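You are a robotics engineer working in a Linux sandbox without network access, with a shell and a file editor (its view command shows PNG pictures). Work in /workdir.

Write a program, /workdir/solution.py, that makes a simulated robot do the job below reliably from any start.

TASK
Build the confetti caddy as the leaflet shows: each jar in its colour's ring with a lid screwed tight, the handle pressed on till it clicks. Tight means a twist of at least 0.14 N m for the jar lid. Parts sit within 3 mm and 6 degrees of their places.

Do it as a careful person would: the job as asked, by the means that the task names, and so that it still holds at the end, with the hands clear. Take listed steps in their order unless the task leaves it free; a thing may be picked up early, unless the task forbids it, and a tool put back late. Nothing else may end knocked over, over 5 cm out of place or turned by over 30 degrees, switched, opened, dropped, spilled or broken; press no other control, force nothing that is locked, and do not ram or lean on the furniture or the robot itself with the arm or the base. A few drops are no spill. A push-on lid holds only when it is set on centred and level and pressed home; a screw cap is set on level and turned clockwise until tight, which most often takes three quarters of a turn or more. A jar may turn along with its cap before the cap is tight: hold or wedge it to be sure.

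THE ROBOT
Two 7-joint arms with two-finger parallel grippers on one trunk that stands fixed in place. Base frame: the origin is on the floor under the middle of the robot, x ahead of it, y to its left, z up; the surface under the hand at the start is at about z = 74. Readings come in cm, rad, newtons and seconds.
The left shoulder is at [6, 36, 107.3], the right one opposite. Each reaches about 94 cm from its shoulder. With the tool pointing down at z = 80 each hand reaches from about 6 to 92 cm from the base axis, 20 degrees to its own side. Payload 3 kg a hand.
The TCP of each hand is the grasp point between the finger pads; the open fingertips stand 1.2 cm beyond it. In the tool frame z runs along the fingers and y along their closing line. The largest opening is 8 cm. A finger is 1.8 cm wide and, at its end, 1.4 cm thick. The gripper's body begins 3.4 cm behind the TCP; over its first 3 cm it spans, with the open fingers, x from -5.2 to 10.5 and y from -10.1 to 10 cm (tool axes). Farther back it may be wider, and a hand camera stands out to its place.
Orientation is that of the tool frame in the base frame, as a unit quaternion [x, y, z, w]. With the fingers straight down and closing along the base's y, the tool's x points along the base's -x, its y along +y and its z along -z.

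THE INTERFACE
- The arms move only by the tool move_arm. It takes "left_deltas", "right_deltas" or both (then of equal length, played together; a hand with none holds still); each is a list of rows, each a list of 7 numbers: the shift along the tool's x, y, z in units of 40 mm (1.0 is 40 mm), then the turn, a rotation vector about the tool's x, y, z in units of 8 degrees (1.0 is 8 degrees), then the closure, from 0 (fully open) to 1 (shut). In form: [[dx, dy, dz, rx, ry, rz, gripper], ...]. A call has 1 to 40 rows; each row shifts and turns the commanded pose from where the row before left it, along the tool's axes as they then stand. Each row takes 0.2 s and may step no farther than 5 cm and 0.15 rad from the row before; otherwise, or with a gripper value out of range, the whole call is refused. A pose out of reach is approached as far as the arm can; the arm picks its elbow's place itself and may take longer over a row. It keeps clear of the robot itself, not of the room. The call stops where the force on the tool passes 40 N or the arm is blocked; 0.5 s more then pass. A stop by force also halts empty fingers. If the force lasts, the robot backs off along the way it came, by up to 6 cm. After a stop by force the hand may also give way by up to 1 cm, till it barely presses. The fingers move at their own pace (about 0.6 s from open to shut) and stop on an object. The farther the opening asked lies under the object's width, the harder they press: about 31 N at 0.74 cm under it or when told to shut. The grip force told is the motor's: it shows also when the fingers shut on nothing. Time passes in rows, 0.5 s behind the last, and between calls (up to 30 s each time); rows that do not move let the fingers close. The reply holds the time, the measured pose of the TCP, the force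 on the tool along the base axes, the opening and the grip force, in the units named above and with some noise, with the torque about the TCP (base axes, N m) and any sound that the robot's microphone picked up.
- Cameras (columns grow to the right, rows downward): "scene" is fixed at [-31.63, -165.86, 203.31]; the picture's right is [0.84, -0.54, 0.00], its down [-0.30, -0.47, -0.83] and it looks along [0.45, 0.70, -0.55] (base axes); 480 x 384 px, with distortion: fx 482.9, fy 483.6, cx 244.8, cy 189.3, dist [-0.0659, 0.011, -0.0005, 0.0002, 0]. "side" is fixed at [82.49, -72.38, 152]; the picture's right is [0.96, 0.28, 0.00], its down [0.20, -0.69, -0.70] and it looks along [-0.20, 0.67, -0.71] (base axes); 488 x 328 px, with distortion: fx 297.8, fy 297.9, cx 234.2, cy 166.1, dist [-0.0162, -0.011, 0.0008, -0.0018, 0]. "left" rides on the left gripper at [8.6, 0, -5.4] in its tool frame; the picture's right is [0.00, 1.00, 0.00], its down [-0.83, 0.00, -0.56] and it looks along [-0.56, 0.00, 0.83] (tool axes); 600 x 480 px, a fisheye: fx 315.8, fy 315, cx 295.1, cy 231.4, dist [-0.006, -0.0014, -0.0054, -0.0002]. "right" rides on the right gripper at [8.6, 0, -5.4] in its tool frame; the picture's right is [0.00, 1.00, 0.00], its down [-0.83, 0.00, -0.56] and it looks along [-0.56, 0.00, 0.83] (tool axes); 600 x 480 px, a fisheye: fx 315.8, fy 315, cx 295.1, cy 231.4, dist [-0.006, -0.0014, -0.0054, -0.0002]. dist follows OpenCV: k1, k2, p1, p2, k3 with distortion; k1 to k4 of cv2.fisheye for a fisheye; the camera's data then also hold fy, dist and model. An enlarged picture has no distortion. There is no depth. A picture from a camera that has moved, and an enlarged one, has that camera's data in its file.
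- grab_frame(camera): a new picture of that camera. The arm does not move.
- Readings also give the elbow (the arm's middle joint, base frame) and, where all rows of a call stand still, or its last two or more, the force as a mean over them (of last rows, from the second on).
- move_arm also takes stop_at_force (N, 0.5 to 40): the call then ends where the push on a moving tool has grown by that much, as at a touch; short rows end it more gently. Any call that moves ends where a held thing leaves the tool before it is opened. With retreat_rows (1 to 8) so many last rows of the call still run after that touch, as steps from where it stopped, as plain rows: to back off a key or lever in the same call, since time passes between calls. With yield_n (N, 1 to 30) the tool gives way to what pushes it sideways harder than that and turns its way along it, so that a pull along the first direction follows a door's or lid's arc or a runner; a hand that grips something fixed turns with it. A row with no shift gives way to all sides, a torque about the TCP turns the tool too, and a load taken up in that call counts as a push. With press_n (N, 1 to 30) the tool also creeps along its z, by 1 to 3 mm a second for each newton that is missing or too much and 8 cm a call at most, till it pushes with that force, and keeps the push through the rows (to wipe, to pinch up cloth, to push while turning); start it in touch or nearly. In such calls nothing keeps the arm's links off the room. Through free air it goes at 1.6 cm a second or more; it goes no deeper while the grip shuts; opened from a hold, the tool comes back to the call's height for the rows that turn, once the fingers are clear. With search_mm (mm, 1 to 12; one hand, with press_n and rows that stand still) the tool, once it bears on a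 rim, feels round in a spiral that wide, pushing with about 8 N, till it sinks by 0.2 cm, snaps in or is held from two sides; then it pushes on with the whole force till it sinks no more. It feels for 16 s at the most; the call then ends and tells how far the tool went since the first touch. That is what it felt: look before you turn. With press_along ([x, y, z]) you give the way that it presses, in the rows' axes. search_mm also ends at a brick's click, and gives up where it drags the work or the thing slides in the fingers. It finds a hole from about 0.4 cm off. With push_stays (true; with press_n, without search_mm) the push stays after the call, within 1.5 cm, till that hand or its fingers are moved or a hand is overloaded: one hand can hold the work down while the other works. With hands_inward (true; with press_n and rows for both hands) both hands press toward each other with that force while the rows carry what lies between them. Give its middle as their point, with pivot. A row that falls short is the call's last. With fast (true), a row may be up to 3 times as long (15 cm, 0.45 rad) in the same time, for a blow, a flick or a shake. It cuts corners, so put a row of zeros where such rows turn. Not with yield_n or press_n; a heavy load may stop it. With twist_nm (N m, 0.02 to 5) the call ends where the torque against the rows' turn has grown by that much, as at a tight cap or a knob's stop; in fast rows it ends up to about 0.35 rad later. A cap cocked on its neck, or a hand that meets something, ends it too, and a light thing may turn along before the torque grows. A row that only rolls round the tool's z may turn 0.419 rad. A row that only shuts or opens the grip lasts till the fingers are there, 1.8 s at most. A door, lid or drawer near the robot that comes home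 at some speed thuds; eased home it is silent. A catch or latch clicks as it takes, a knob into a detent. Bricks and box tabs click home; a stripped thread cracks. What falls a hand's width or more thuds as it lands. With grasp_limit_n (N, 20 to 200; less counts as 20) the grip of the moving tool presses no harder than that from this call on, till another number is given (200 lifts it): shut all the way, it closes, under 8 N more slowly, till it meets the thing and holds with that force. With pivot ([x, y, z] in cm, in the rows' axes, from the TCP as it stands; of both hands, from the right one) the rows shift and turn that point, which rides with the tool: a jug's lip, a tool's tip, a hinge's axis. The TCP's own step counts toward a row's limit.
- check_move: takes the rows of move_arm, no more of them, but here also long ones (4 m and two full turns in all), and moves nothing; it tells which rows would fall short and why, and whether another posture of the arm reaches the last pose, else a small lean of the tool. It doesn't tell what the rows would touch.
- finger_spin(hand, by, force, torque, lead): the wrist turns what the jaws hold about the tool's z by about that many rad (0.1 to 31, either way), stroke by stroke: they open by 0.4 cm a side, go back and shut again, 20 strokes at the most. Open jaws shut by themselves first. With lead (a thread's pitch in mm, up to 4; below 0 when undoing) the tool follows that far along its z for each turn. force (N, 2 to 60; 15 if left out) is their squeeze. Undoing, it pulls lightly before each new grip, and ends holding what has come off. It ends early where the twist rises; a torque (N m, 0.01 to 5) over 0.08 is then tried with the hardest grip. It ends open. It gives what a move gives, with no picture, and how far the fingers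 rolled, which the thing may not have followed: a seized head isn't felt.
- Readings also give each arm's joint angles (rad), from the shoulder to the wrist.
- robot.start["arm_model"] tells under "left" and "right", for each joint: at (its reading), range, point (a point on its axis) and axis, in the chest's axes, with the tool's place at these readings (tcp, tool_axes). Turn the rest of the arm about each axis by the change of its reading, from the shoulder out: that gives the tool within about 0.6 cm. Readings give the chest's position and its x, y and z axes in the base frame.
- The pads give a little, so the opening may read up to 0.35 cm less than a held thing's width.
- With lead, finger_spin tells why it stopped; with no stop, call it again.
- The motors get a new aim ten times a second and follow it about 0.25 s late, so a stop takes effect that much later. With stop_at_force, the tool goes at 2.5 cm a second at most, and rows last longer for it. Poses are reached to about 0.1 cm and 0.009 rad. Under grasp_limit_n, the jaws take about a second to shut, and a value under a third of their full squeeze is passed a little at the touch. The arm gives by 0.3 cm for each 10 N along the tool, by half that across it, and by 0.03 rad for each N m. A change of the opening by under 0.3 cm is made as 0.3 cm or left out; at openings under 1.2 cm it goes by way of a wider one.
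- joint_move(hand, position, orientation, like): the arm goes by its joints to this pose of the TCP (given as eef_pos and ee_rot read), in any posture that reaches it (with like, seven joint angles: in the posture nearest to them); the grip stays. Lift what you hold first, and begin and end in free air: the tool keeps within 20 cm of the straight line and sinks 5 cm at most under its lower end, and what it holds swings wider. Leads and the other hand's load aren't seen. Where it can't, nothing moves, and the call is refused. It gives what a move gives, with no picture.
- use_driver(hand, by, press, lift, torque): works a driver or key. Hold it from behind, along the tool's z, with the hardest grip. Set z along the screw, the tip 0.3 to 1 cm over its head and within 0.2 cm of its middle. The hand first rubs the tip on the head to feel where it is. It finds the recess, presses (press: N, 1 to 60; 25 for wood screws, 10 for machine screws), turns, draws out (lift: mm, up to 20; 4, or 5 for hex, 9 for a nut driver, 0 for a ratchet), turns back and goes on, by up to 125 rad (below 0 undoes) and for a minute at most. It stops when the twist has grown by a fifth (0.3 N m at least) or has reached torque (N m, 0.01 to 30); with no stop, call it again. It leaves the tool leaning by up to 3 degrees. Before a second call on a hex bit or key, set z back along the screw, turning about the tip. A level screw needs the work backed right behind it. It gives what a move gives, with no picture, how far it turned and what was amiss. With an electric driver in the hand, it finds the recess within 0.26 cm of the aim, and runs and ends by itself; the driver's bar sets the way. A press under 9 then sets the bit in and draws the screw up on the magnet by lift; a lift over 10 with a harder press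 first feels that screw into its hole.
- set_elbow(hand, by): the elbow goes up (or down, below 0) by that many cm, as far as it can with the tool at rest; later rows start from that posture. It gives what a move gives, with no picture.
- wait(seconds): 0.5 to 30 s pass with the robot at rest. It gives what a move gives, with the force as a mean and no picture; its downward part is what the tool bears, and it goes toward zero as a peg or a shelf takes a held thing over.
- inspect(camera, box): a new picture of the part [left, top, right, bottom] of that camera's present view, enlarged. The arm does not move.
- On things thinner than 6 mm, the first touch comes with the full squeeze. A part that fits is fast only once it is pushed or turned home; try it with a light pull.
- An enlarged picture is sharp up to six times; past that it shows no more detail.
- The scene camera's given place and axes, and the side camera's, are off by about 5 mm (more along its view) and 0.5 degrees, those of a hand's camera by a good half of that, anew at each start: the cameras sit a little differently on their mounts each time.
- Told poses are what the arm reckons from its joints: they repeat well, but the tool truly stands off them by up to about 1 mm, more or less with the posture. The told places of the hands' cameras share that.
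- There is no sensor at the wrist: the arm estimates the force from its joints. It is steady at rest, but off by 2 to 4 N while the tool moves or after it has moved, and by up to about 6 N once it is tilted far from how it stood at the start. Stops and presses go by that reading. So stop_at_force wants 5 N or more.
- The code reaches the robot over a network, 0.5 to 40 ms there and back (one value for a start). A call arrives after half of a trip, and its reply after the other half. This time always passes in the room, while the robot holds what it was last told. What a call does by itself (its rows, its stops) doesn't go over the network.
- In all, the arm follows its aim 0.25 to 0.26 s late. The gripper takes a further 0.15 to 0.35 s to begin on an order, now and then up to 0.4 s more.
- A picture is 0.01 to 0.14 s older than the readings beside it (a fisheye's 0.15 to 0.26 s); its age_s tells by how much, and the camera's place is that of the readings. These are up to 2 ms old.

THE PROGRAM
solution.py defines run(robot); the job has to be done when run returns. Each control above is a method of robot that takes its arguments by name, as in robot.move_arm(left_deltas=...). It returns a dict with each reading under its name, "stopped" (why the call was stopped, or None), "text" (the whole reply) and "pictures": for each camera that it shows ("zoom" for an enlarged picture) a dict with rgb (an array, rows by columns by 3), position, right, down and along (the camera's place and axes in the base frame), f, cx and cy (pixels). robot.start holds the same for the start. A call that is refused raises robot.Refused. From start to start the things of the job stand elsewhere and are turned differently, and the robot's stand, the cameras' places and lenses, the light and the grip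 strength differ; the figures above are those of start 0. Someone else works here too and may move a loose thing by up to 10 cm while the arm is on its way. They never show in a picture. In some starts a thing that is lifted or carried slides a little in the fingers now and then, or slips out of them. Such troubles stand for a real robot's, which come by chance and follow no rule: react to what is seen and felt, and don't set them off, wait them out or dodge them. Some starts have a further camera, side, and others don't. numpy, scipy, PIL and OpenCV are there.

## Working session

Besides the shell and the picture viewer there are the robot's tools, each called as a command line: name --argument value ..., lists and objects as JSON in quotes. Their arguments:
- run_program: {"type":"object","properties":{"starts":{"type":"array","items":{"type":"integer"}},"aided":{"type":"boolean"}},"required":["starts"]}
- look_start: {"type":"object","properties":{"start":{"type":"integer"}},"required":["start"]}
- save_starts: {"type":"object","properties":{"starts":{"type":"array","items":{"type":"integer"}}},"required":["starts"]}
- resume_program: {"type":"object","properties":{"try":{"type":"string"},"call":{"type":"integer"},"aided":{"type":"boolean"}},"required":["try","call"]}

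Start 0 reads:
time: 0.0
left_eef_pos: [51.92, 34.31, 107.89]
left_ee_rot: [0.0, 1.0, 0.0, 0.0]
left_ft_force: [0.0, 0.0, 0.0]
left_wrist_torque: [0.0, 0.0, 0.0]
left_gripper_width: 8.0
left_grasp_force: 0.1
left_joint angles: [0.019, -0.269, 0.017, 2.346, 0.005, 1.065, 0.031]
left_elbow: [5.5, 35.9, 139.99]
right_eef_pos: [63.5, -23.46, 105.64]
right_ee_rot: [0.0, 1.0, 0.0, 0.0]
right_ft_force: [0.0, 0.0, 0.0]
right_wrist_torque: [0.0, 0.0, 0.0]
right_gripper_width: 8.0
right_grasp_force: 0.1
right_joint angles: [0.134, 0.134, 0.082, 1.937, -0.012, 1.07, 0.223]
right_elbow: [18.2, -33.58, 137.51]
chest position: [0.0, -0.0, 107.3]
chest axes: [[1.0, 0.0004, 0.0], [-0.0004, 1.0, 0.0], [0.0, 0.0, 1.0]]
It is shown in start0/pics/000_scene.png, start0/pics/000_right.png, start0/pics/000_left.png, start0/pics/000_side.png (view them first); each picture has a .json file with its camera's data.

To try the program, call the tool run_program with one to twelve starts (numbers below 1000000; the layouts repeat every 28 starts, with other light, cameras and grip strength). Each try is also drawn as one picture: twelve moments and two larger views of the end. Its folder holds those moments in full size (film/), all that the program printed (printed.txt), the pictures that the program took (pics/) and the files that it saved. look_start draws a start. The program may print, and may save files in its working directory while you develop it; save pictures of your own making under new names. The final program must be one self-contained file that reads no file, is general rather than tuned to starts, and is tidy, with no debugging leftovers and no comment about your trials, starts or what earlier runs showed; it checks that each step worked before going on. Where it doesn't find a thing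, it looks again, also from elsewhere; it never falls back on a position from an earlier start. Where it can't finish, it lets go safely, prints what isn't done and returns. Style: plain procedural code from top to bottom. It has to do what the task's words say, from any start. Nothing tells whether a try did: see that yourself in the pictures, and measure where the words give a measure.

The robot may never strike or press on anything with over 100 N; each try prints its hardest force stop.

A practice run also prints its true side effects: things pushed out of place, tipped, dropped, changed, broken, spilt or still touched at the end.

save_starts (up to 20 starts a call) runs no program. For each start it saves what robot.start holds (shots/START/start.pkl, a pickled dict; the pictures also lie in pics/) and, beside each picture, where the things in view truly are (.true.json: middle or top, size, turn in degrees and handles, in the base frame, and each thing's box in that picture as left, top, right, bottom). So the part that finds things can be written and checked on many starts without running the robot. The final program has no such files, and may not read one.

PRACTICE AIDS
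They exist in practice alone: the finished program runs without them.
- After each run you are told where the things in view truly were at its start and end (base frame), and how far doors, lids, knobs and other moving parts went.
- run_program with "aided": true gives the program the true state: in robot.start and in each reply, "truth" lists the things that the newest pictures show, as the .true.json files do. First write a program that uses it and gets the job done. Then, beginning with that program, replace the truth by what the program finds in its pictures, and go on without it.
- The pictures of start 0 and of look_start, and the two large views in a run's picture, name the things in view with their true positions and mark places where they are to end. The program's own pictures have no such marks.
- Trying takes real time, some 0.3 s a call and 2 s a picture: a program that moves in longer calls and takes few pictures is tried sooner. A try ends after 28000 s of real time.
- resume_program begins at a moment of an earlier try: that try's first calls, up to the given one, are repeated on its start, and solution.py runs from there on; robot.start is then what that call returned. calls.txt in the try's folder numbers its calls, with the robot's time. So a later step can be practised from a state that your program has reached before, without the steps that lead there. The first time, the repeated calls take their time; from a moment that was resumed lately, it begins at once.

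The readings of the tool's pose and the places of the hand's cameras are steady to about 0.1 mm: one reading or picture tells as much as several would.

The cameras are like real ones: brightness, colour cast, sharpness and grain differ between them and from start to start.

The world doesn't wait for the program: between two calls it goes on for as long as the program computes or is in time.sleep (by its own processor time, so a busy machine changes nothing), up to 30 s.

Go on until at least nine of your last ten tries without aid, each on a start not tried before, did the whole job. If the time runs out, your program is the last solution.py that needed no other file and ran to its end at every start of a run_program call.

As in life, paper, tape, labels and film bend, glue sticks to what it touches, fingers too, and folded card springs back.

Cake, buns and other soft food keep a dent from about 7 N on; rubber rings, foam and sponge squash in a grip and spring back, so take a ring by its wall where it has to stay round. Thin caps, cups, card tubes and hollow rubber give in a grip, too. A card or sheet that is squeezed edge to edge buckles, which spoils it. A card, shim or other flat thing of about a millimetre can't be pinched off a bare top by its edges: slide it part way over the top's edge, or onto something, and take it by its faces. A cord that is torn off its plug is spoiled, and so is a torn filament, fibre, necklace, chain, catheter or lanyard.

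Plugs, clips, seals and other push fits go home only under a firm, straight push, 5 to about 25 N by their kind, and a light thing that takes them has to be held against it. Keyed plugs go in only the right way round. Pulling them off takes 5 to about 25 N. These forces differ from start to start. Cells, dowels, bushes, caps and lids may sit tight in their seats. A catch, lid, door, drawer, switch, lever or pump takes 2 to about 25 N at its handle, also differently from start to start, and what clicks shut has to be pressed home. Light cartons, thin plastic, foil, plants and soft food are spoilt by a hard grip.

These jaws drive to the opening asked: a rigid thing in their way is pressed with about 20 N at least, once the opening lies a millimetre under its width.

```bash
cd /workdir; ls -laR . | head -60; cat start0/pics/*.json; nproc; free -g; python3 -V
```

```text
.:
total 16
drwxr-xr-x  4 agent agent 4096 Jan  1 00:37 .
drwxr-xr-x 22 root  root  4096 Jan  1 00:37 ..
drwxr-xr-x  2 agent agent 4096 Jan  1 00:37 pics
drwxr-xr-x  3 agent agent 4096 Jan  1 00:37 start0

./pics:
total 8
drwxr-xr-x 2 agent agent 4096 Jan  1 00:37 .
drwxr-xr-x 4 agent agent 4096 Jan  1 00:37 ..

./start0:
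total 12
drwxr-xr-x 3 agent agent 4096 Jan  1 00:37 .
drwxr-xr-x 4 agent agent 4096 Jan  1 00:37 ..
drwxr-xr-x 2 agent agent 4096 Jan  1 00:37 pics

./start0/pics:
total 1424
drwxr-xr-x 2 agent agent   4096 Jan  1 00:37 .
drwxr-xr-x 3 agent agent   4096 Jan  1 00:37 ..
-rw-r--r-- 1 agent agent    271 Jan  1  1970 000_left.json
-rw-r--r-- 1 agent agent 431727 Jan  1  1970 000_left.png
-rw-r--r-- 1 agent agent    270 Jan  1  1970 000_right.json
-rw-r--r-- 1 agent agent 434472 Jan  1  1970 000_right.png
-rw-r--r-- 1 agent agent    276 Jan  1  1970 000_scene.json
-rw-r--r-- 1 agent agent 301326 Jan  1  1970 000_scene.png
-rw-r--r-- 1 agent agent    274 Jan  1  1970 000_side.json
-rw-r--r-- 1 agent agent 256745 Jan  1  1970 000_side.png
{"position": [43.3, 34.33, 113.35], "right": [-0.0007, 1.0, -0.0001], "down": [0.8267, 0.0007, 0.5627], "along": [0.5627, 0.0003, -0.8267], "f": 315.8, "cx": 295.1, "cy": 231.4, "fy": 315.0, "dist": [-0.006, -0.0014, -0.0054, -0.0002], "model": "fisheye", "age_s": 0.236}{"position": [54.96, -23.48, 110.95], "right": [-0.0017, 1.0, 0.0003], "down": [0.827, 0.0012, 0.5622], "along": [0.5622, 0.0012, -0.827], "f": 315.8, "cx": 295.1, "cy": 231.4, "fy": 315.0, "dist": [-0.006, -0.0014, -0.0054, -0.0002], "model": "fisheye", "age_s": 0.165}{"position": [-31.63, -165.86, 203.31], "right": [0.841, -0.5411, 0.0], "down": [-0.2993, -0.4652, -0.8331], "along": [0.4508, 0.7006, -0.5531], "f": 482.9, "cx": 244.8, "cy": 189.3, "fy": 483.6, "dist": [-0.0659, 0.011, -0.0005, 0.0002, 0], "model": "radial", "age_s": 0.046}{"position": [82.49, -72.38, 152.0], "right": [0.9592, 0.2828, 0.0], "down": [0.2021, -0.6853, -0.6996], "along": [-0.1979, 0.6711, -0.7145], "f": 297.8, "cx": 234.2, "cy": 166.1, "fy": 297.9, "dist": [-0.0162, -0.011, 0.0008, -0.0018, 0], "model":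 "radial", "age_s": 0.027}2
               total        used        free      shared  buff/cache   available
Mem:               3           0           3           0           0           3
Swap:              0           0           0
Python 3.13.15
```

View /workdir/start0/pics/000_scene.png

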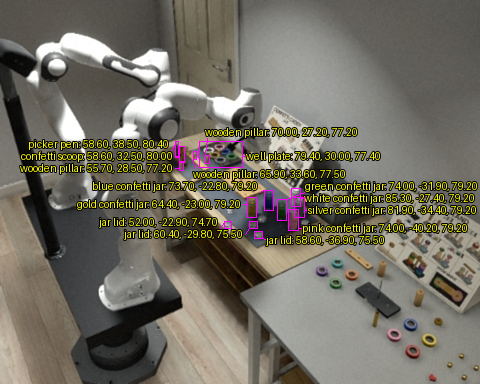

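View /workdir/start0/pics/000_right.png

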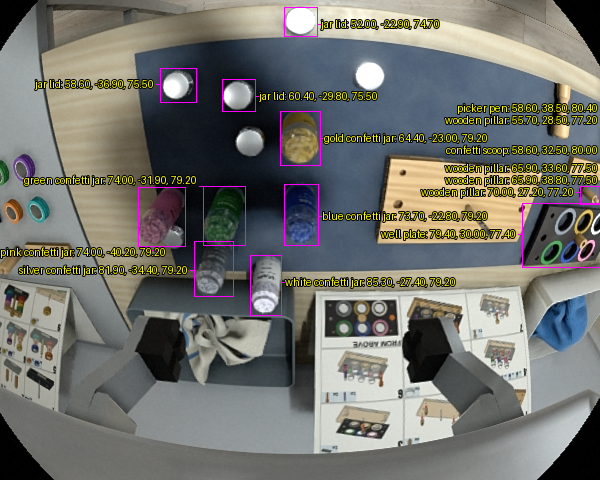

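View /workdir/start0/pics/000_left.png

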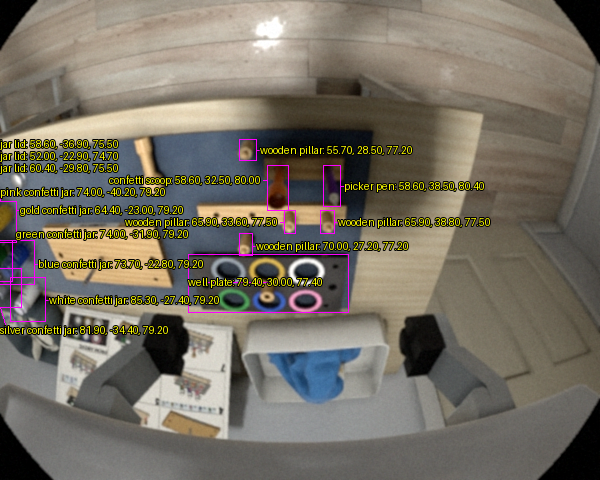

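View /workdir/start0/pics/000_side.png

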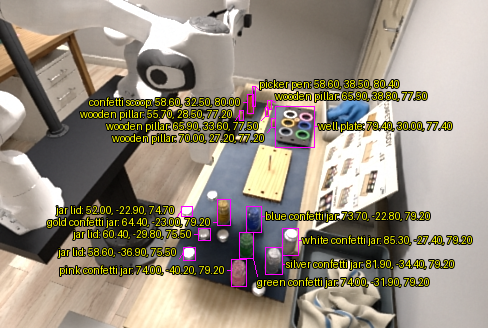

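save_starts --starts '[0,1,2,3,4,5,6,7,8,9,10,11,12,13]'

```text
shots/0: start.pkl, pics/000_scene.true.json, pics/000_right.true.json, pics/000_left.true.json, pics/000_side.true.json
shots/1: start.pkl, pics/000_scene.true.json, pics/000_right.true.json, pics/000_left.true.json, pics/000_side.true.json
shots/2: start.pkl, pics/000_scene.true.json, pics/000_right.true.json, pics/000_left.true.json, pics/000_side.true.json
shots/3: start.pkl, pics/000_scene.true.json, pics/000_right.true.json, pics/000_left.true.json, pics/000_side.true.json
shots/4: start.pkl, pics/000_scene.true.json, pics/000_right.true.json, pics/000_left.true.json, pics/000_side.true.json
shots/5: start.pkl, pics/000_scene.true.json, pics/000_right.true.json, pics/000_left.true.json, pics/000_side.true.json
shots/6: start.pkl, pics/000_scene.true.json, pics/000_right.true.json, pics/000_left.true.json, pics/000_side.true.json
shots/7: start.pkl, pics/000_scene.true.json, pics/000_right.true.json, pics/000_left.true.json, pics/000_side.true.json
shots/8: start.pkl, pics/000_scene.true.json, pics/000_right.true.json, pics/000_left.true.json, pics/000_side.true.json
shots/9: start.pkl, pics/000_scene.true.json, pics/000_right.true.json, pics/000_left.true.json, pics/000_side.true.json
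shots/10: start.pkl, pics/000_scene.true.json, pics/000_right.true.json, pics/000_left.true.json, pics/000_side.true.json
shots/11: start.pkl, pics/000_scene.true.json, pics/000_right.true.json, pics/000_left.true.json, pics/000_side.true.json
shots/12: start.pkl, pics/000_scene.true.json, pics/000_right.true.json, pics/000_left.true.json, pics/000_side.true.json
shots/13: start.pkl, pics/000_scene.true.json, pics/000_right.true.json, pics/000_left.true.json, pics/000_side.true.json
```

```bash
cd /workdir; ls -R shots/0; cat shots/0/pics/000_right.true.json; echo; cat shots/0/pics/000_left.true.json; echo; cat shots/0/pics/000_side.true.json; python3 -c "
import pickle
s=pickle.load(open('shots/0/start.pkl','rb'))
for k,v in s.items():
    if k=='pictures':
        for c,p in v.items(): print(c,{a:(b.shape if a=='rgb' else b) for a,b in p.items()})
    else: print(k,v)
"
```

```text
shots/0:
pics
start.pkl

shots/0/pics:
000_left.json
000_left.png
000_left.true.json
000_right.json
000_right.png
000_right.true.json
000_scene.json
000_scene.png
000_scene.true.json
000_side.json
000_side.png
000_side.true.json
{"time_s": 0.0, "things": [{"name": "wooden pillar", "centre": [65.9, 38.8, 77.5], "size": [1.6, 1.6, 4.8], "yaw": -90.0, "tilt": 0, "foot_top_z": [75.1, 79.9], "box": [618, 173, 634, 190]}, {"name": "wooden pillar", "centre": [65.9, 33.6, 77.5], "size": [1.6, 1.6, 4.8], "yaw": -90.0, "tilt": 0, "foot_top_z": [75.1, 79.9], "box": [606, 169, 623, 187]}, {"name": "wooden pillar", "centre": [70.0, 27.2, 77.2], "size": [1.6, 1.6, 4.8], "yaw": -11.0, "tilt": 0, "foot_top_z": [74.8, 79.6], "box": [580, 186, 599, 204]}, {"name": "wooden pillar", "centre": [55.7, 28.5, 77.2], "size": [1.6, 1.6, 4.8], "yaw": -165.0, "tilt": 0, "foot_top_z": [74.8, 79.6], "box": [603, 109, 626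, 131]}, {"name": "well plate", "centre": [79.4, 30.0, 77.4], "size": [25.0, 12.5, 2.8], "yaw": -90.0, "tilt": 0, "foot_top_z": [76.0, 78.8], "box": [522, 203, 617, 267]}, {"name": "white confetti jar", "centre": [85.3, -27.4, 79.2], "size": [3.8, 3.8, 8.8], "yaw": 1.0, "tilt": 0, "foot_top_z": [74.8, 83.6], "box": [250, 255, 281, 315]}, {"name": "gold confetti jar", "centre": [64.4, -23.0, 79.2], "size": [3.8, 3.8, 8.8], "yaw": 134.0, "tilt": 0, "foot_top_z": [74.8, 83.6], "box": [280, 111, 320, 165]}, {"name": "silver confetti jar", "centre": [81.9, -34.4, 79.2], "size": [3.8, 3.8, 8.8], "yaw": 155.0, "tilt": 0, "foot_top_z": [74.8, 83.6], "box": [194, 241, 233, 296]}, {"name": "pink confetti jar", "centre": [74.0, -40.2, 79.2], "size": [3.8, 3.8, 8.8], "yaw": 82.0, "tilt": 0, "foot_top_z": [74.8, 83.6], "box": [138, 187, 185, 246]}, {"name": "blue confetti jar", "centre": [73.7, -22.8, 79.2], "size": [3.8, 3.8, 8.8], "yaw": -34.0, "tilt": 0, "foot_top_z": [74.8, 83.6], "box": [284, 184, 318, 245]}, {"name": "green confetti jar", "centre": [74.0, -31.9, 79.2], "size": [3.8, 3.8, 8.8], "yaw": -22.0, "tilt": 0, "foot_top_z": [74.8, 83.6], "box": [203, 186, 245, 245]}, {"name": "confetti scoop", "centre": [58.6, 32.5, 80.0], "size": [2.1, 2.1, 10.4], "yaw": -90.0, "tilt": 0, "foot_top_z": [74.8, 85.2], "box": [616, 134, 640, 160]}, {"name": "picker pen", "centre": [58.6, 38.5, 80.4], "size": [1.2, 1.2, 11.2], "yaw": -90.0, "tilt": 0, "foot_top_z": [74.8, 86.0], "box": [631, 141, 638, 148]}, {"name": "jar lid", "centre": [52.0, -22.9, 74.7], "size": [3.4, 3.4, 1.4], "yaw": -107.0, "tilt": 0, "foot_top_z": [74.0, 75.4], "box": [284, 7, 317, 36]}, {"name": "jar lid", "centre": [60.4, -29.8, 75.5], "size": [3.4, 3.4, 1.4], "yaw": -172.0, "tilt": 0, "foot_top_z": [74.8, 76.2],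 "box": [222, 79, 255, 111]}, {"name": "jar lid", "centre": [58.6, -36.9, 75.5], "size": [3.4, 3.4, 1.4], "yaw": 90.0, "tilt": 0, "foot_top_z": [74.8, 76.2], "box": [160, 68, 196, 102]}]}
{"time_s": 0.0, "things": [{"name": "wooden pillar", "centre": [65.9, 38.8, 77.5], "size": [1.6, 1.6, 4.8], "yaw": -90.0, "tilt": 0, "foot_top_z": [75.1, 79.9], "box": [320, 210, 334, 233]}, {"name": "wooden pillar", "centre": [65.9, 33.6, 77.5], "size": [1.6, 1.6, 4.8], "yaw": -90.0, "tilt": 0, "foot_top_z": [75.1, 79.9], "box": [284, 210, 295, 233]}, {"name": "wooden pillar", "centre": [70.0, 27.2, 77.2], "size": [1.6, 1.6, 4.8], "yaw": -11.0, "tilt": 0, "foot_top_z": [74.8, 79.6], "box": [239, 233, 252, 255]}, {"name": "wooden pillar", "centre": [55.7, 28.5, 77.2], "size": [1.6, 1.6, 4.8], "yaw": -165.0, "tilt": 0, "foot_top_z": [74.8, 79.6], "box": [239, 139, 256, 160]}, {"name": "well plate", "centre": [79.4, 30.0, 77.4], "size": [25.0, 12.5, 2.8], "yaw": -90.0, "tilt": 0, "foot_top_z": [76.0, 78.8], "box": [188, 254, 348, 312]}, {"name": "white confetti jar", "centre": [85.3, -27.4, 79.2], "size": [3.8, 3.8, 8.8], "yaw": 1.0, "tilt": 0, "foot_top_z": [74.8, 83.6], "box": [10, 277, 45, 321]}, {"name": "gold confetti jar", "centre": [64.4, -23.0, 79.2], "size": [3.8, 3.8, 8.8], "yaw": 134.0, "tilt": 0, "foot_top_z": [74.8, 83.6], "box": [-21, 201, 16, 242]}, {"name": "silver confetti jar", "centre": [81.9, -34.4, 79.2], "size": [3.8, 3.8, 8.8], "yaw": 155.0, "tilt": 0, "foot_top_z": [74.8, 83.6], "box": [-11, 268, 21, 307]}, {"name": "pink confetti jar", "centre": [74.0, -40.2, 79.2], "size": [3.8, 3.8, 8.8], "yaw": 82.0, "tilt": 0, "foot_top_z": [74.8, 83.6], "box": [-35, 240, -6, 278]}, {"name": "blue confetti jar", "centre": [73.7, -22.8, 79.2], "size": [3.8, 3.8, 8.8], "yaw": -34.0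, "tilt": 0, "foot_top_z": [74.8, 83.6], "box": [-2, 240, 34, 284]}, {"name": "green confetti jar", "centre": [74.0, -31.9, 79.2], "size": [3.8, 3.8, 8.8], "yaw": -22.0, "tilt": 0, "foot_top_z": [74.8, 83.6], "box": [-21, 240, 12, 281]}, {"name": "confetti scoop", "centre": [58.6, 32.5, 80.0], "size": [2.1, 2.1, 10.4], "yaw": -90.0, "tilt": 0, "foot_top_z": [74.8, 85.2], "box": [267, 165, 288, 210]}, {"name": "picker pen", "centre": [58.6, 38.5, 80.4], "size": [1.2, 1.2, 11.2], "yaw": -90.0, "tilt": 0, "foot_top_z": [74.8, 86.0], "box": [323, 165, 340, 206]}, {"name": "jar lid", "centre": [52.0, -22.9, 74.7], "size": [3.4, 3.4, 1.4], "yaw": -107.0, "tilt": 0, "foot_top_z": [74.0, 75.4], "box": [-18, 142, 0, 166]}, {"name": "jar lid", "centre": [60.4, -29.8, 75.5], "size": [3.4, 3.4, 1.4], "yaw": -172.0, "tilt": 0, "foot_top_z": [74.8, 76.2], "box": [-21, 187, -8, 205]}, {"name": "jar lid", "centre": [58.6, -36.9, 75.5], "size": [3.4, 3.4, 1.4], "yaw": 90.0, "tilt": 0, "foot_top_z": [74.8, 76.2], "box": [-37, 182, -25, 201]}]}
{"time_s": 0.0, "things": [{"name": "wooden pillar", "centre": [65.9, 38.8, 77.5], "size": [1.6, 1.6, 4.8], "yaw": -90.0, "tilt": 0, "foot_top_z": [75.1, 79.9], "box": [267, 100, 271, 109]}, {"name": "wooden pillar", "centre": [65.9, 33.6, 77.5], "size": [1.6, 1.6, 4.8], "yaw": -90.0, "tilt": 0, "foot_top_z": [75.1, 79.9], "box": [265, 107, 268, 116]}, {"name": "wooden pillar", "centre": [70.0, 27.2, 77.2], "size": [1.6, 1.6, 4.8], "yaw": -11.0, "tilt": 0, "foot_top_z": [74.8, 79.6], "box": [271, 118, 275, 127]}, {"name": "wooden pillar", "centre": [55.7, 28.5, 77.2], "size": [1.6, 1.6, 4.8], "yaw": -165.0, "tilt": 0, "foot_top_z": [74.8, 79.6], "box": [239, 110, 243, 120]}, {"name": "well plate", "centre": [79.4, 30.0, 77.4], "size": [25.0, 12.5, 2.8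], "yaw": -90.0, "tilt": 0, "foot_top_z": [76.0, 78.8], "box": [275, 106, 314, 147]}, {"name": "white confetti jar", "centre": [85.3, -27.4, 79.2], "size": [3.8, 3.8, 8.8], "yaw": 1.0, "tilt": 0, "foot_top_z": [74.8, 83.6], "box": [282, 228, 298, 255]}, {"name": "gold confetti jar", "centre": [64.4, -23.0, 79.2], "size": [3.8, 3.8, 8.8], "yaw": 134.0, "tilt": 0, "foot_top_z": [74.8, 83.6], "box": [217, 199, 230, 225]}, {"name": "silver confetti jar", "centre": [81.9, -34.4, 79.2], "size": [3.8, 3.8, 8.8], "yaw": 155.0, "tilt": 0, "foot_top_z": [74.8, 83.6], "box": [265, 247, 282, 274]}, {"name": "pink confetti jar", "centre": [74.0, -40.2, 79.2], "size": [3.8, 3.8, 8.8], "yaw": 82.0, "tilt": 0, "foot_top_z": [74.8, 83.6], "box": [231, 259, 246, 286]}, {"name": "blue confetti jar", "centre": [73.7, -22.8, 79.2], "size": [3.8, 3.8, 8.8], "yaw": -34.0, "tilt": 0, "foot_top_z": [74.8, 83.6], "box": [246, 206, 261, 232]}, {"name": "green confetti jar", "centre": [74.0, -31.9, 79.2], "size": [3.8, 3.8, 8.8], "yaw": -22.0, "tilt": 0, "foot_top_z": [74.8, 83.6], "box": [239, 232, 253, 258]}, {"name": "confetti scoop", "centre": [58.6, 32.5, 80.0], "size": [2.1, 2.1, 10.4], "yaw": -90.0, "tilt": 0, "foot_top_z": [74.8, 85.2], "box": [247, 94, 253, 113]}, {"name": "picker pen", "centre": [58.6, 38.5, 80.4], "size": [1.2, 1.2, 11.2], "yaw": -90.0, "tilt": 0, "foot_top_z": [74.8, 86.0], "box": [252, 86, 255, 106]}, {"name": "jar lid", "centre": [52.0, -22.9, 74.7], "size": [3.4, 3.4, 1.4], "yaw": -107.0, "tilt": 0, "foot_top_z": [74.0, 75.4], "box": [181, 206, 192, 216]}, {"name": "jar lid", "centre": [60.4, -29.8, 75.5], "size": [3.4, 3.4, 1.4], "yaw": -172.0, "tilt": 0, "foot_top_z": [74.8, 76.2], "box": [198, 228, 210, 240]}, {"name": "jar lid", "centre": [58.6, -36.9, 75.5], "size":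 [3.4, 3.4, 1.4], "yaw": 90.0, "tilt": 0, "foot_top_z": [74.8, 76.2], "box": [183, 247, 195, 260]}]}stopped None
text time: 0.0
left_eef_pos: [51.92, 34.31, 107.89]
left_ee_rot: [0.0, 1.0, 0.0, 0.0]
left_ft_force: [0.0, 0.0, 0.0]
left_wrist_torque: [0.0, 0.0, 0.0]
left_gripper_width: 8.0
left_grasp_force: 0.1
left_joint angles: [0.019, -0.269, 0.017, 2.346, 0.005, 1.065, 0.031]
left_elbow: [5.5, 35.9, 139.99]
right_eef_pos: [63.5, -23.46, 105.64]
right_ee_rot: [0.0, 1.0, 0.0, 0.0]
right_ft_force: [0.0, 0.0, 0.0]
right_wrist_torque: [0.0, 0.0, 0.0]
right_gripper_width: 8.0
right_grasp_force: 0.1
right_joint angles: [0.134, 0.134, 0.082, 1.937, -0.012, 1.07, 0.223]
right_elbow: [18.2, -33.58, 137.51]
chest position: [0.0, -0.0, 107.3]
chest axes: [[1.0, 0.0004, 0.0], [-0.0004, 1.0, 0.0], [0.0, 0.0, 1.0]]
time 0.0
left_eef_pos [51.92, 34.31, 107.89]
left_ee_rot [0.0, 1.0, 0.0, 0.0]
left_ft_force [0.0, 0.0, 0.0]
left_wrist_torque [0.0, 0.0, 0.0]
left_gripper_width 8.0
left_grasp_force 0.1
left_joint angles [0.019, -0.269, 0.017, 2.346, 0.005, 1.065, 0.031]
left_elbow [5.5, 35.9, 139.99]
right_eef_pos [63.5, -23.46, 105.64]
right_ee_rot [0.0, 1.0, 0.0, 0.0]
right_ft_force [0.0, 0.0, 0.0]
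right_wrist_torque [0.0, 0.0, 0.0]
right_gripper_width 8.0
right_grasp_force 0.1
right_joint angles [0.134, 0.134, 0.082, 1.937, -0.012, 1.07, 0.223]
right_elbow [18.2, -33.58, 137.51]
chest position [0.0, -0.0, 107.3]
chest axes [[1.0, 0.0004, 0.0], [-0.0004, 1.0, 0.0], [0.0, 0.0, 1.0]]
scene {'position': array([ -31.63, -165.86,  203.31]), 'right': array([ 0.841 , -0.5411,  0.    ]), 'down': array([-0.2993, -0.4652, -0.8331]), 'along': array([ 0.4508,  0.7006, -0.5531]), 'f': 482.9, 'cx': 244.8, 'cy': 189.3, 'fy': 483.6, 'dist': array([-0.0659,  0.011 , -0.0005,  0.0002,  0.    ]), 'model': 'radial', 'age_s': 0.046, 'rgb': (384, 480, 3)}
right {'position': array([ 54.96, -23.48, 110.95]), 'right': array([-1.7e-03,  1.0e+00,  3.0e-04]), 'down': array([0.827 , 0.0012, 0.5622]), 'along': array([ 0.5622,  0.0012, -0.827 ]), 'f': 315.8, 'cx': 295.1, 'cy': 231.4, 'fy': 315.0, 'dist': array([-0.006 , -0.0014, -0.0054, -0.0002]), 'model': 'fisheye', 'age_s': 0.165, 'rgb': (480, 600, 3)}
left {'position': array([ 43.3 ,  34.33, 113.35]), 'right': array([-7.e-04,  1.e+00, -1.e-04]), 'down': array([8.267e-01, 7.000e-04, 5.627e-01]), 'along': array([ 5.627e-01,  3.000e-04, -8.267e-01]), 'f': 315.8, 'cx': 295.1, 'cy': 231.4, 'fy': 315.0, 'dist': array([-0.006 , -0.0014, -0.0054, -0.0002]), 'model': 'fisheye', 'age_s': 0.236, 'rgb': (480, 600, 3)}
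side {'position': array([ 82.49, -72.38, 152.  ]), 'right': array([0.9592, 0.2828, 0.    ]), 'down': array([ 0.2021, -0.6853, -0.6996]), 'along': array([-0.1979,  0.6711, -0.7145]), 'f': 297.8, 'cx': 234.2, 'cy': 166.1, 'fy': 297.9, 'dist': array([-0.0162, -0.011 ,  0.0008, -0.0018,  0.    ]), 'model': 'radial', 'age_s': 0.027, 'rgb': (328, 488, 3)}
arm_model {'left': {'at': [0.01955, -0.26878, 0.01693, 2.3452, 0.00541, 1.06465, 0.03229], 'range': [[-2.86234, 2.86234], [-1.72788, 1.72788], [-2.86234, 2.86234], [0.10472, 3.03687], [-2.86234, 2.86234], [-0.57596, 3.12414], [-3.64774, 2.07694]], 'point': [[6.0, 36.0, 0.0], [6.0, 36.0, 0.0], [-2.39, 36.16, 30.47], [5.56, 35.87, 32.66], [43.13, 34.58, 21.27], [43.13, 34.58, 21.27], [51.93, 34.28, 10.58]], 'axis': [[0.0, 0.0, -1.0], [0.0195, 0.9998, 0.0], [0.2655, -0.0052, -0.9641], [0.0358, 0.9994, 0.0045], [-0.8744, 0.0291, 0.4844], [0.0331, 0.9995, -0.0003], [-0.0005, 0.0003, 1.0]], 'slides': [False, False, False, False, False, False, False], 'tcp': [51.93, 34.28, 0.58], 'tool_axes': [[-1.0, 0.0009, -0.0005], [0.0009, 1.0, -0.0003], [0.0005, -0.0003, -1.0]]}, 'right': {'at': [0.13526, 0.13404, 0.0829, 1.93749, -0.01239, 1.07058, 0.22323], 'range': [[-2.86234, 2.86234], [-1.72788, 1.72788], [-2.86234, 2.86234], [0.10472, 3.03687], [-2.86234, 2.86234], [-0.57596, 3.12414], [-3.64774, 2.07694]], 'point': [[6.0, -36.0, 0.0], [6.0, -36.0, 0.0], [10.19, -35.43, 31.32], [18.17, -33.66, 30.22], [54.9, -25.42, 19.03], [54.9, -25.42, 19.03], [63.48, -23.47, 8.33]], 'axis': [[0.0, 0.0, 1.0], [-0.1348, 0.9909, 0.0], [0.1325, 0.018, 0.991], [-0.2156, 0.9764, 0.0111], [0.8556, 0.1944, -0.4797], [-0.2215, 0.9752, 0.0001], [-0.0002, 0.0001, -1.0]], 'slides': [False, False, False, False, False, False, False], 'tcp': [63.48, -23.47, -1.67],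 'tool_axes': [[-1.0, -0.0002, 0.0002], [-0.0002, 1.0, 0.0001], [-0.0002, 0.0001, -1.0]]}}
```

save_starts --starts '[14,15,16,17,18,19,20,21,22,23,24,25,26,27]'

```text
shots/14: start.pkl, pics/000_scene.true.json, pics/000_right.true.json, pics/000_left.true.json, pics/000_side.true.json
shots/15: start.pkl, pics/000_scene.true.json, pics/000_right.true.json, pics/000_left.true.json, pics/000_side.true.json
shots/16: start.pkl, pics/000_scene.true.json, pics/000_right.true.json, pics/000_left.true.json, pics/000_side.true.json
shots/17: start.pkl, pics/000_scene.true.json, pics/000_right.true.json, pics/000_left.true.json, pics/000_side.true.json
shots/18: start.pkl, pics/000_scene.true.json, pics/000_right.true.json, pics/000_left.true.json, pics/000_side.true.json
shots/19: start.pkl, pics/000_scene.true.json, pics/000_right.true.json, pics/000_left.true.json, pics/000_side.true.json
shots/20: start.pkl, pics/000_scene.true.json, pics/000_right.true.json, pics/000_left.true.json, pics/000_side.true.json
shots/21: start.pkl, pics/000_scene.true.json, pics/000_right.true.json, pics/000_left.true.json, pics/000_side.true.json
shots/22: start.pkl, pics/000_scene.true.json, pics/000_right.true.json, pics/000_left.true.json, pics/000_side.true.json
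shots/23: start.pkl, pics/000_scene.true.json, pics/000_right.true.json, pics/000_left.true.json, pics/000_side.true.json
shots/24: start.pkl, pics/000_scene.true.json, pics/000_right.true.json, pics/000_left.true.json, pics/000_side.true.json
shots/25: start.pkl, pics/000_scene.true.json, pics/000_right.true.json, pics/000_left.true.json, pics/000_side.true.json
shots/26: start.pkl, pics/000_scene.true.json, pics/000_right.true.json, pics/000_left.true.json, pics/000_side.true.json
shots/27: start.pkl, pics/000_scene.true.json, pics/000_right.true.json, pics/000_left.true.json, pics/000_side.true.json
```

```bash
cd /workdir; mkdir -p tmp; cat > tmp/m1.py <<'E'
import cv2,numpy as np,sys
ss=[int(a) for a in sys.argv[2:]]
rows=[]
for s in ss:
    l=cv2.imread(f'shots/{s}/pics/000_left.png');r=cv2.imread(f'shots/{s}/pics/000_right.png')
    im=np.hstack([cv2.rotate(cv2.resize(x,(600,480)),cv2.ROTATE_180) for x in (l,r)])
    cv2.putText(im,str(s),(10,30),0,1,(0,255,255),2)
    rows.append(im)
cv2.imwrite(sys.argv[1],np.vstack(rows))
E
python3 tmp/m1.py tmp/a.png 0 1 2
```

```text
(no output)
```

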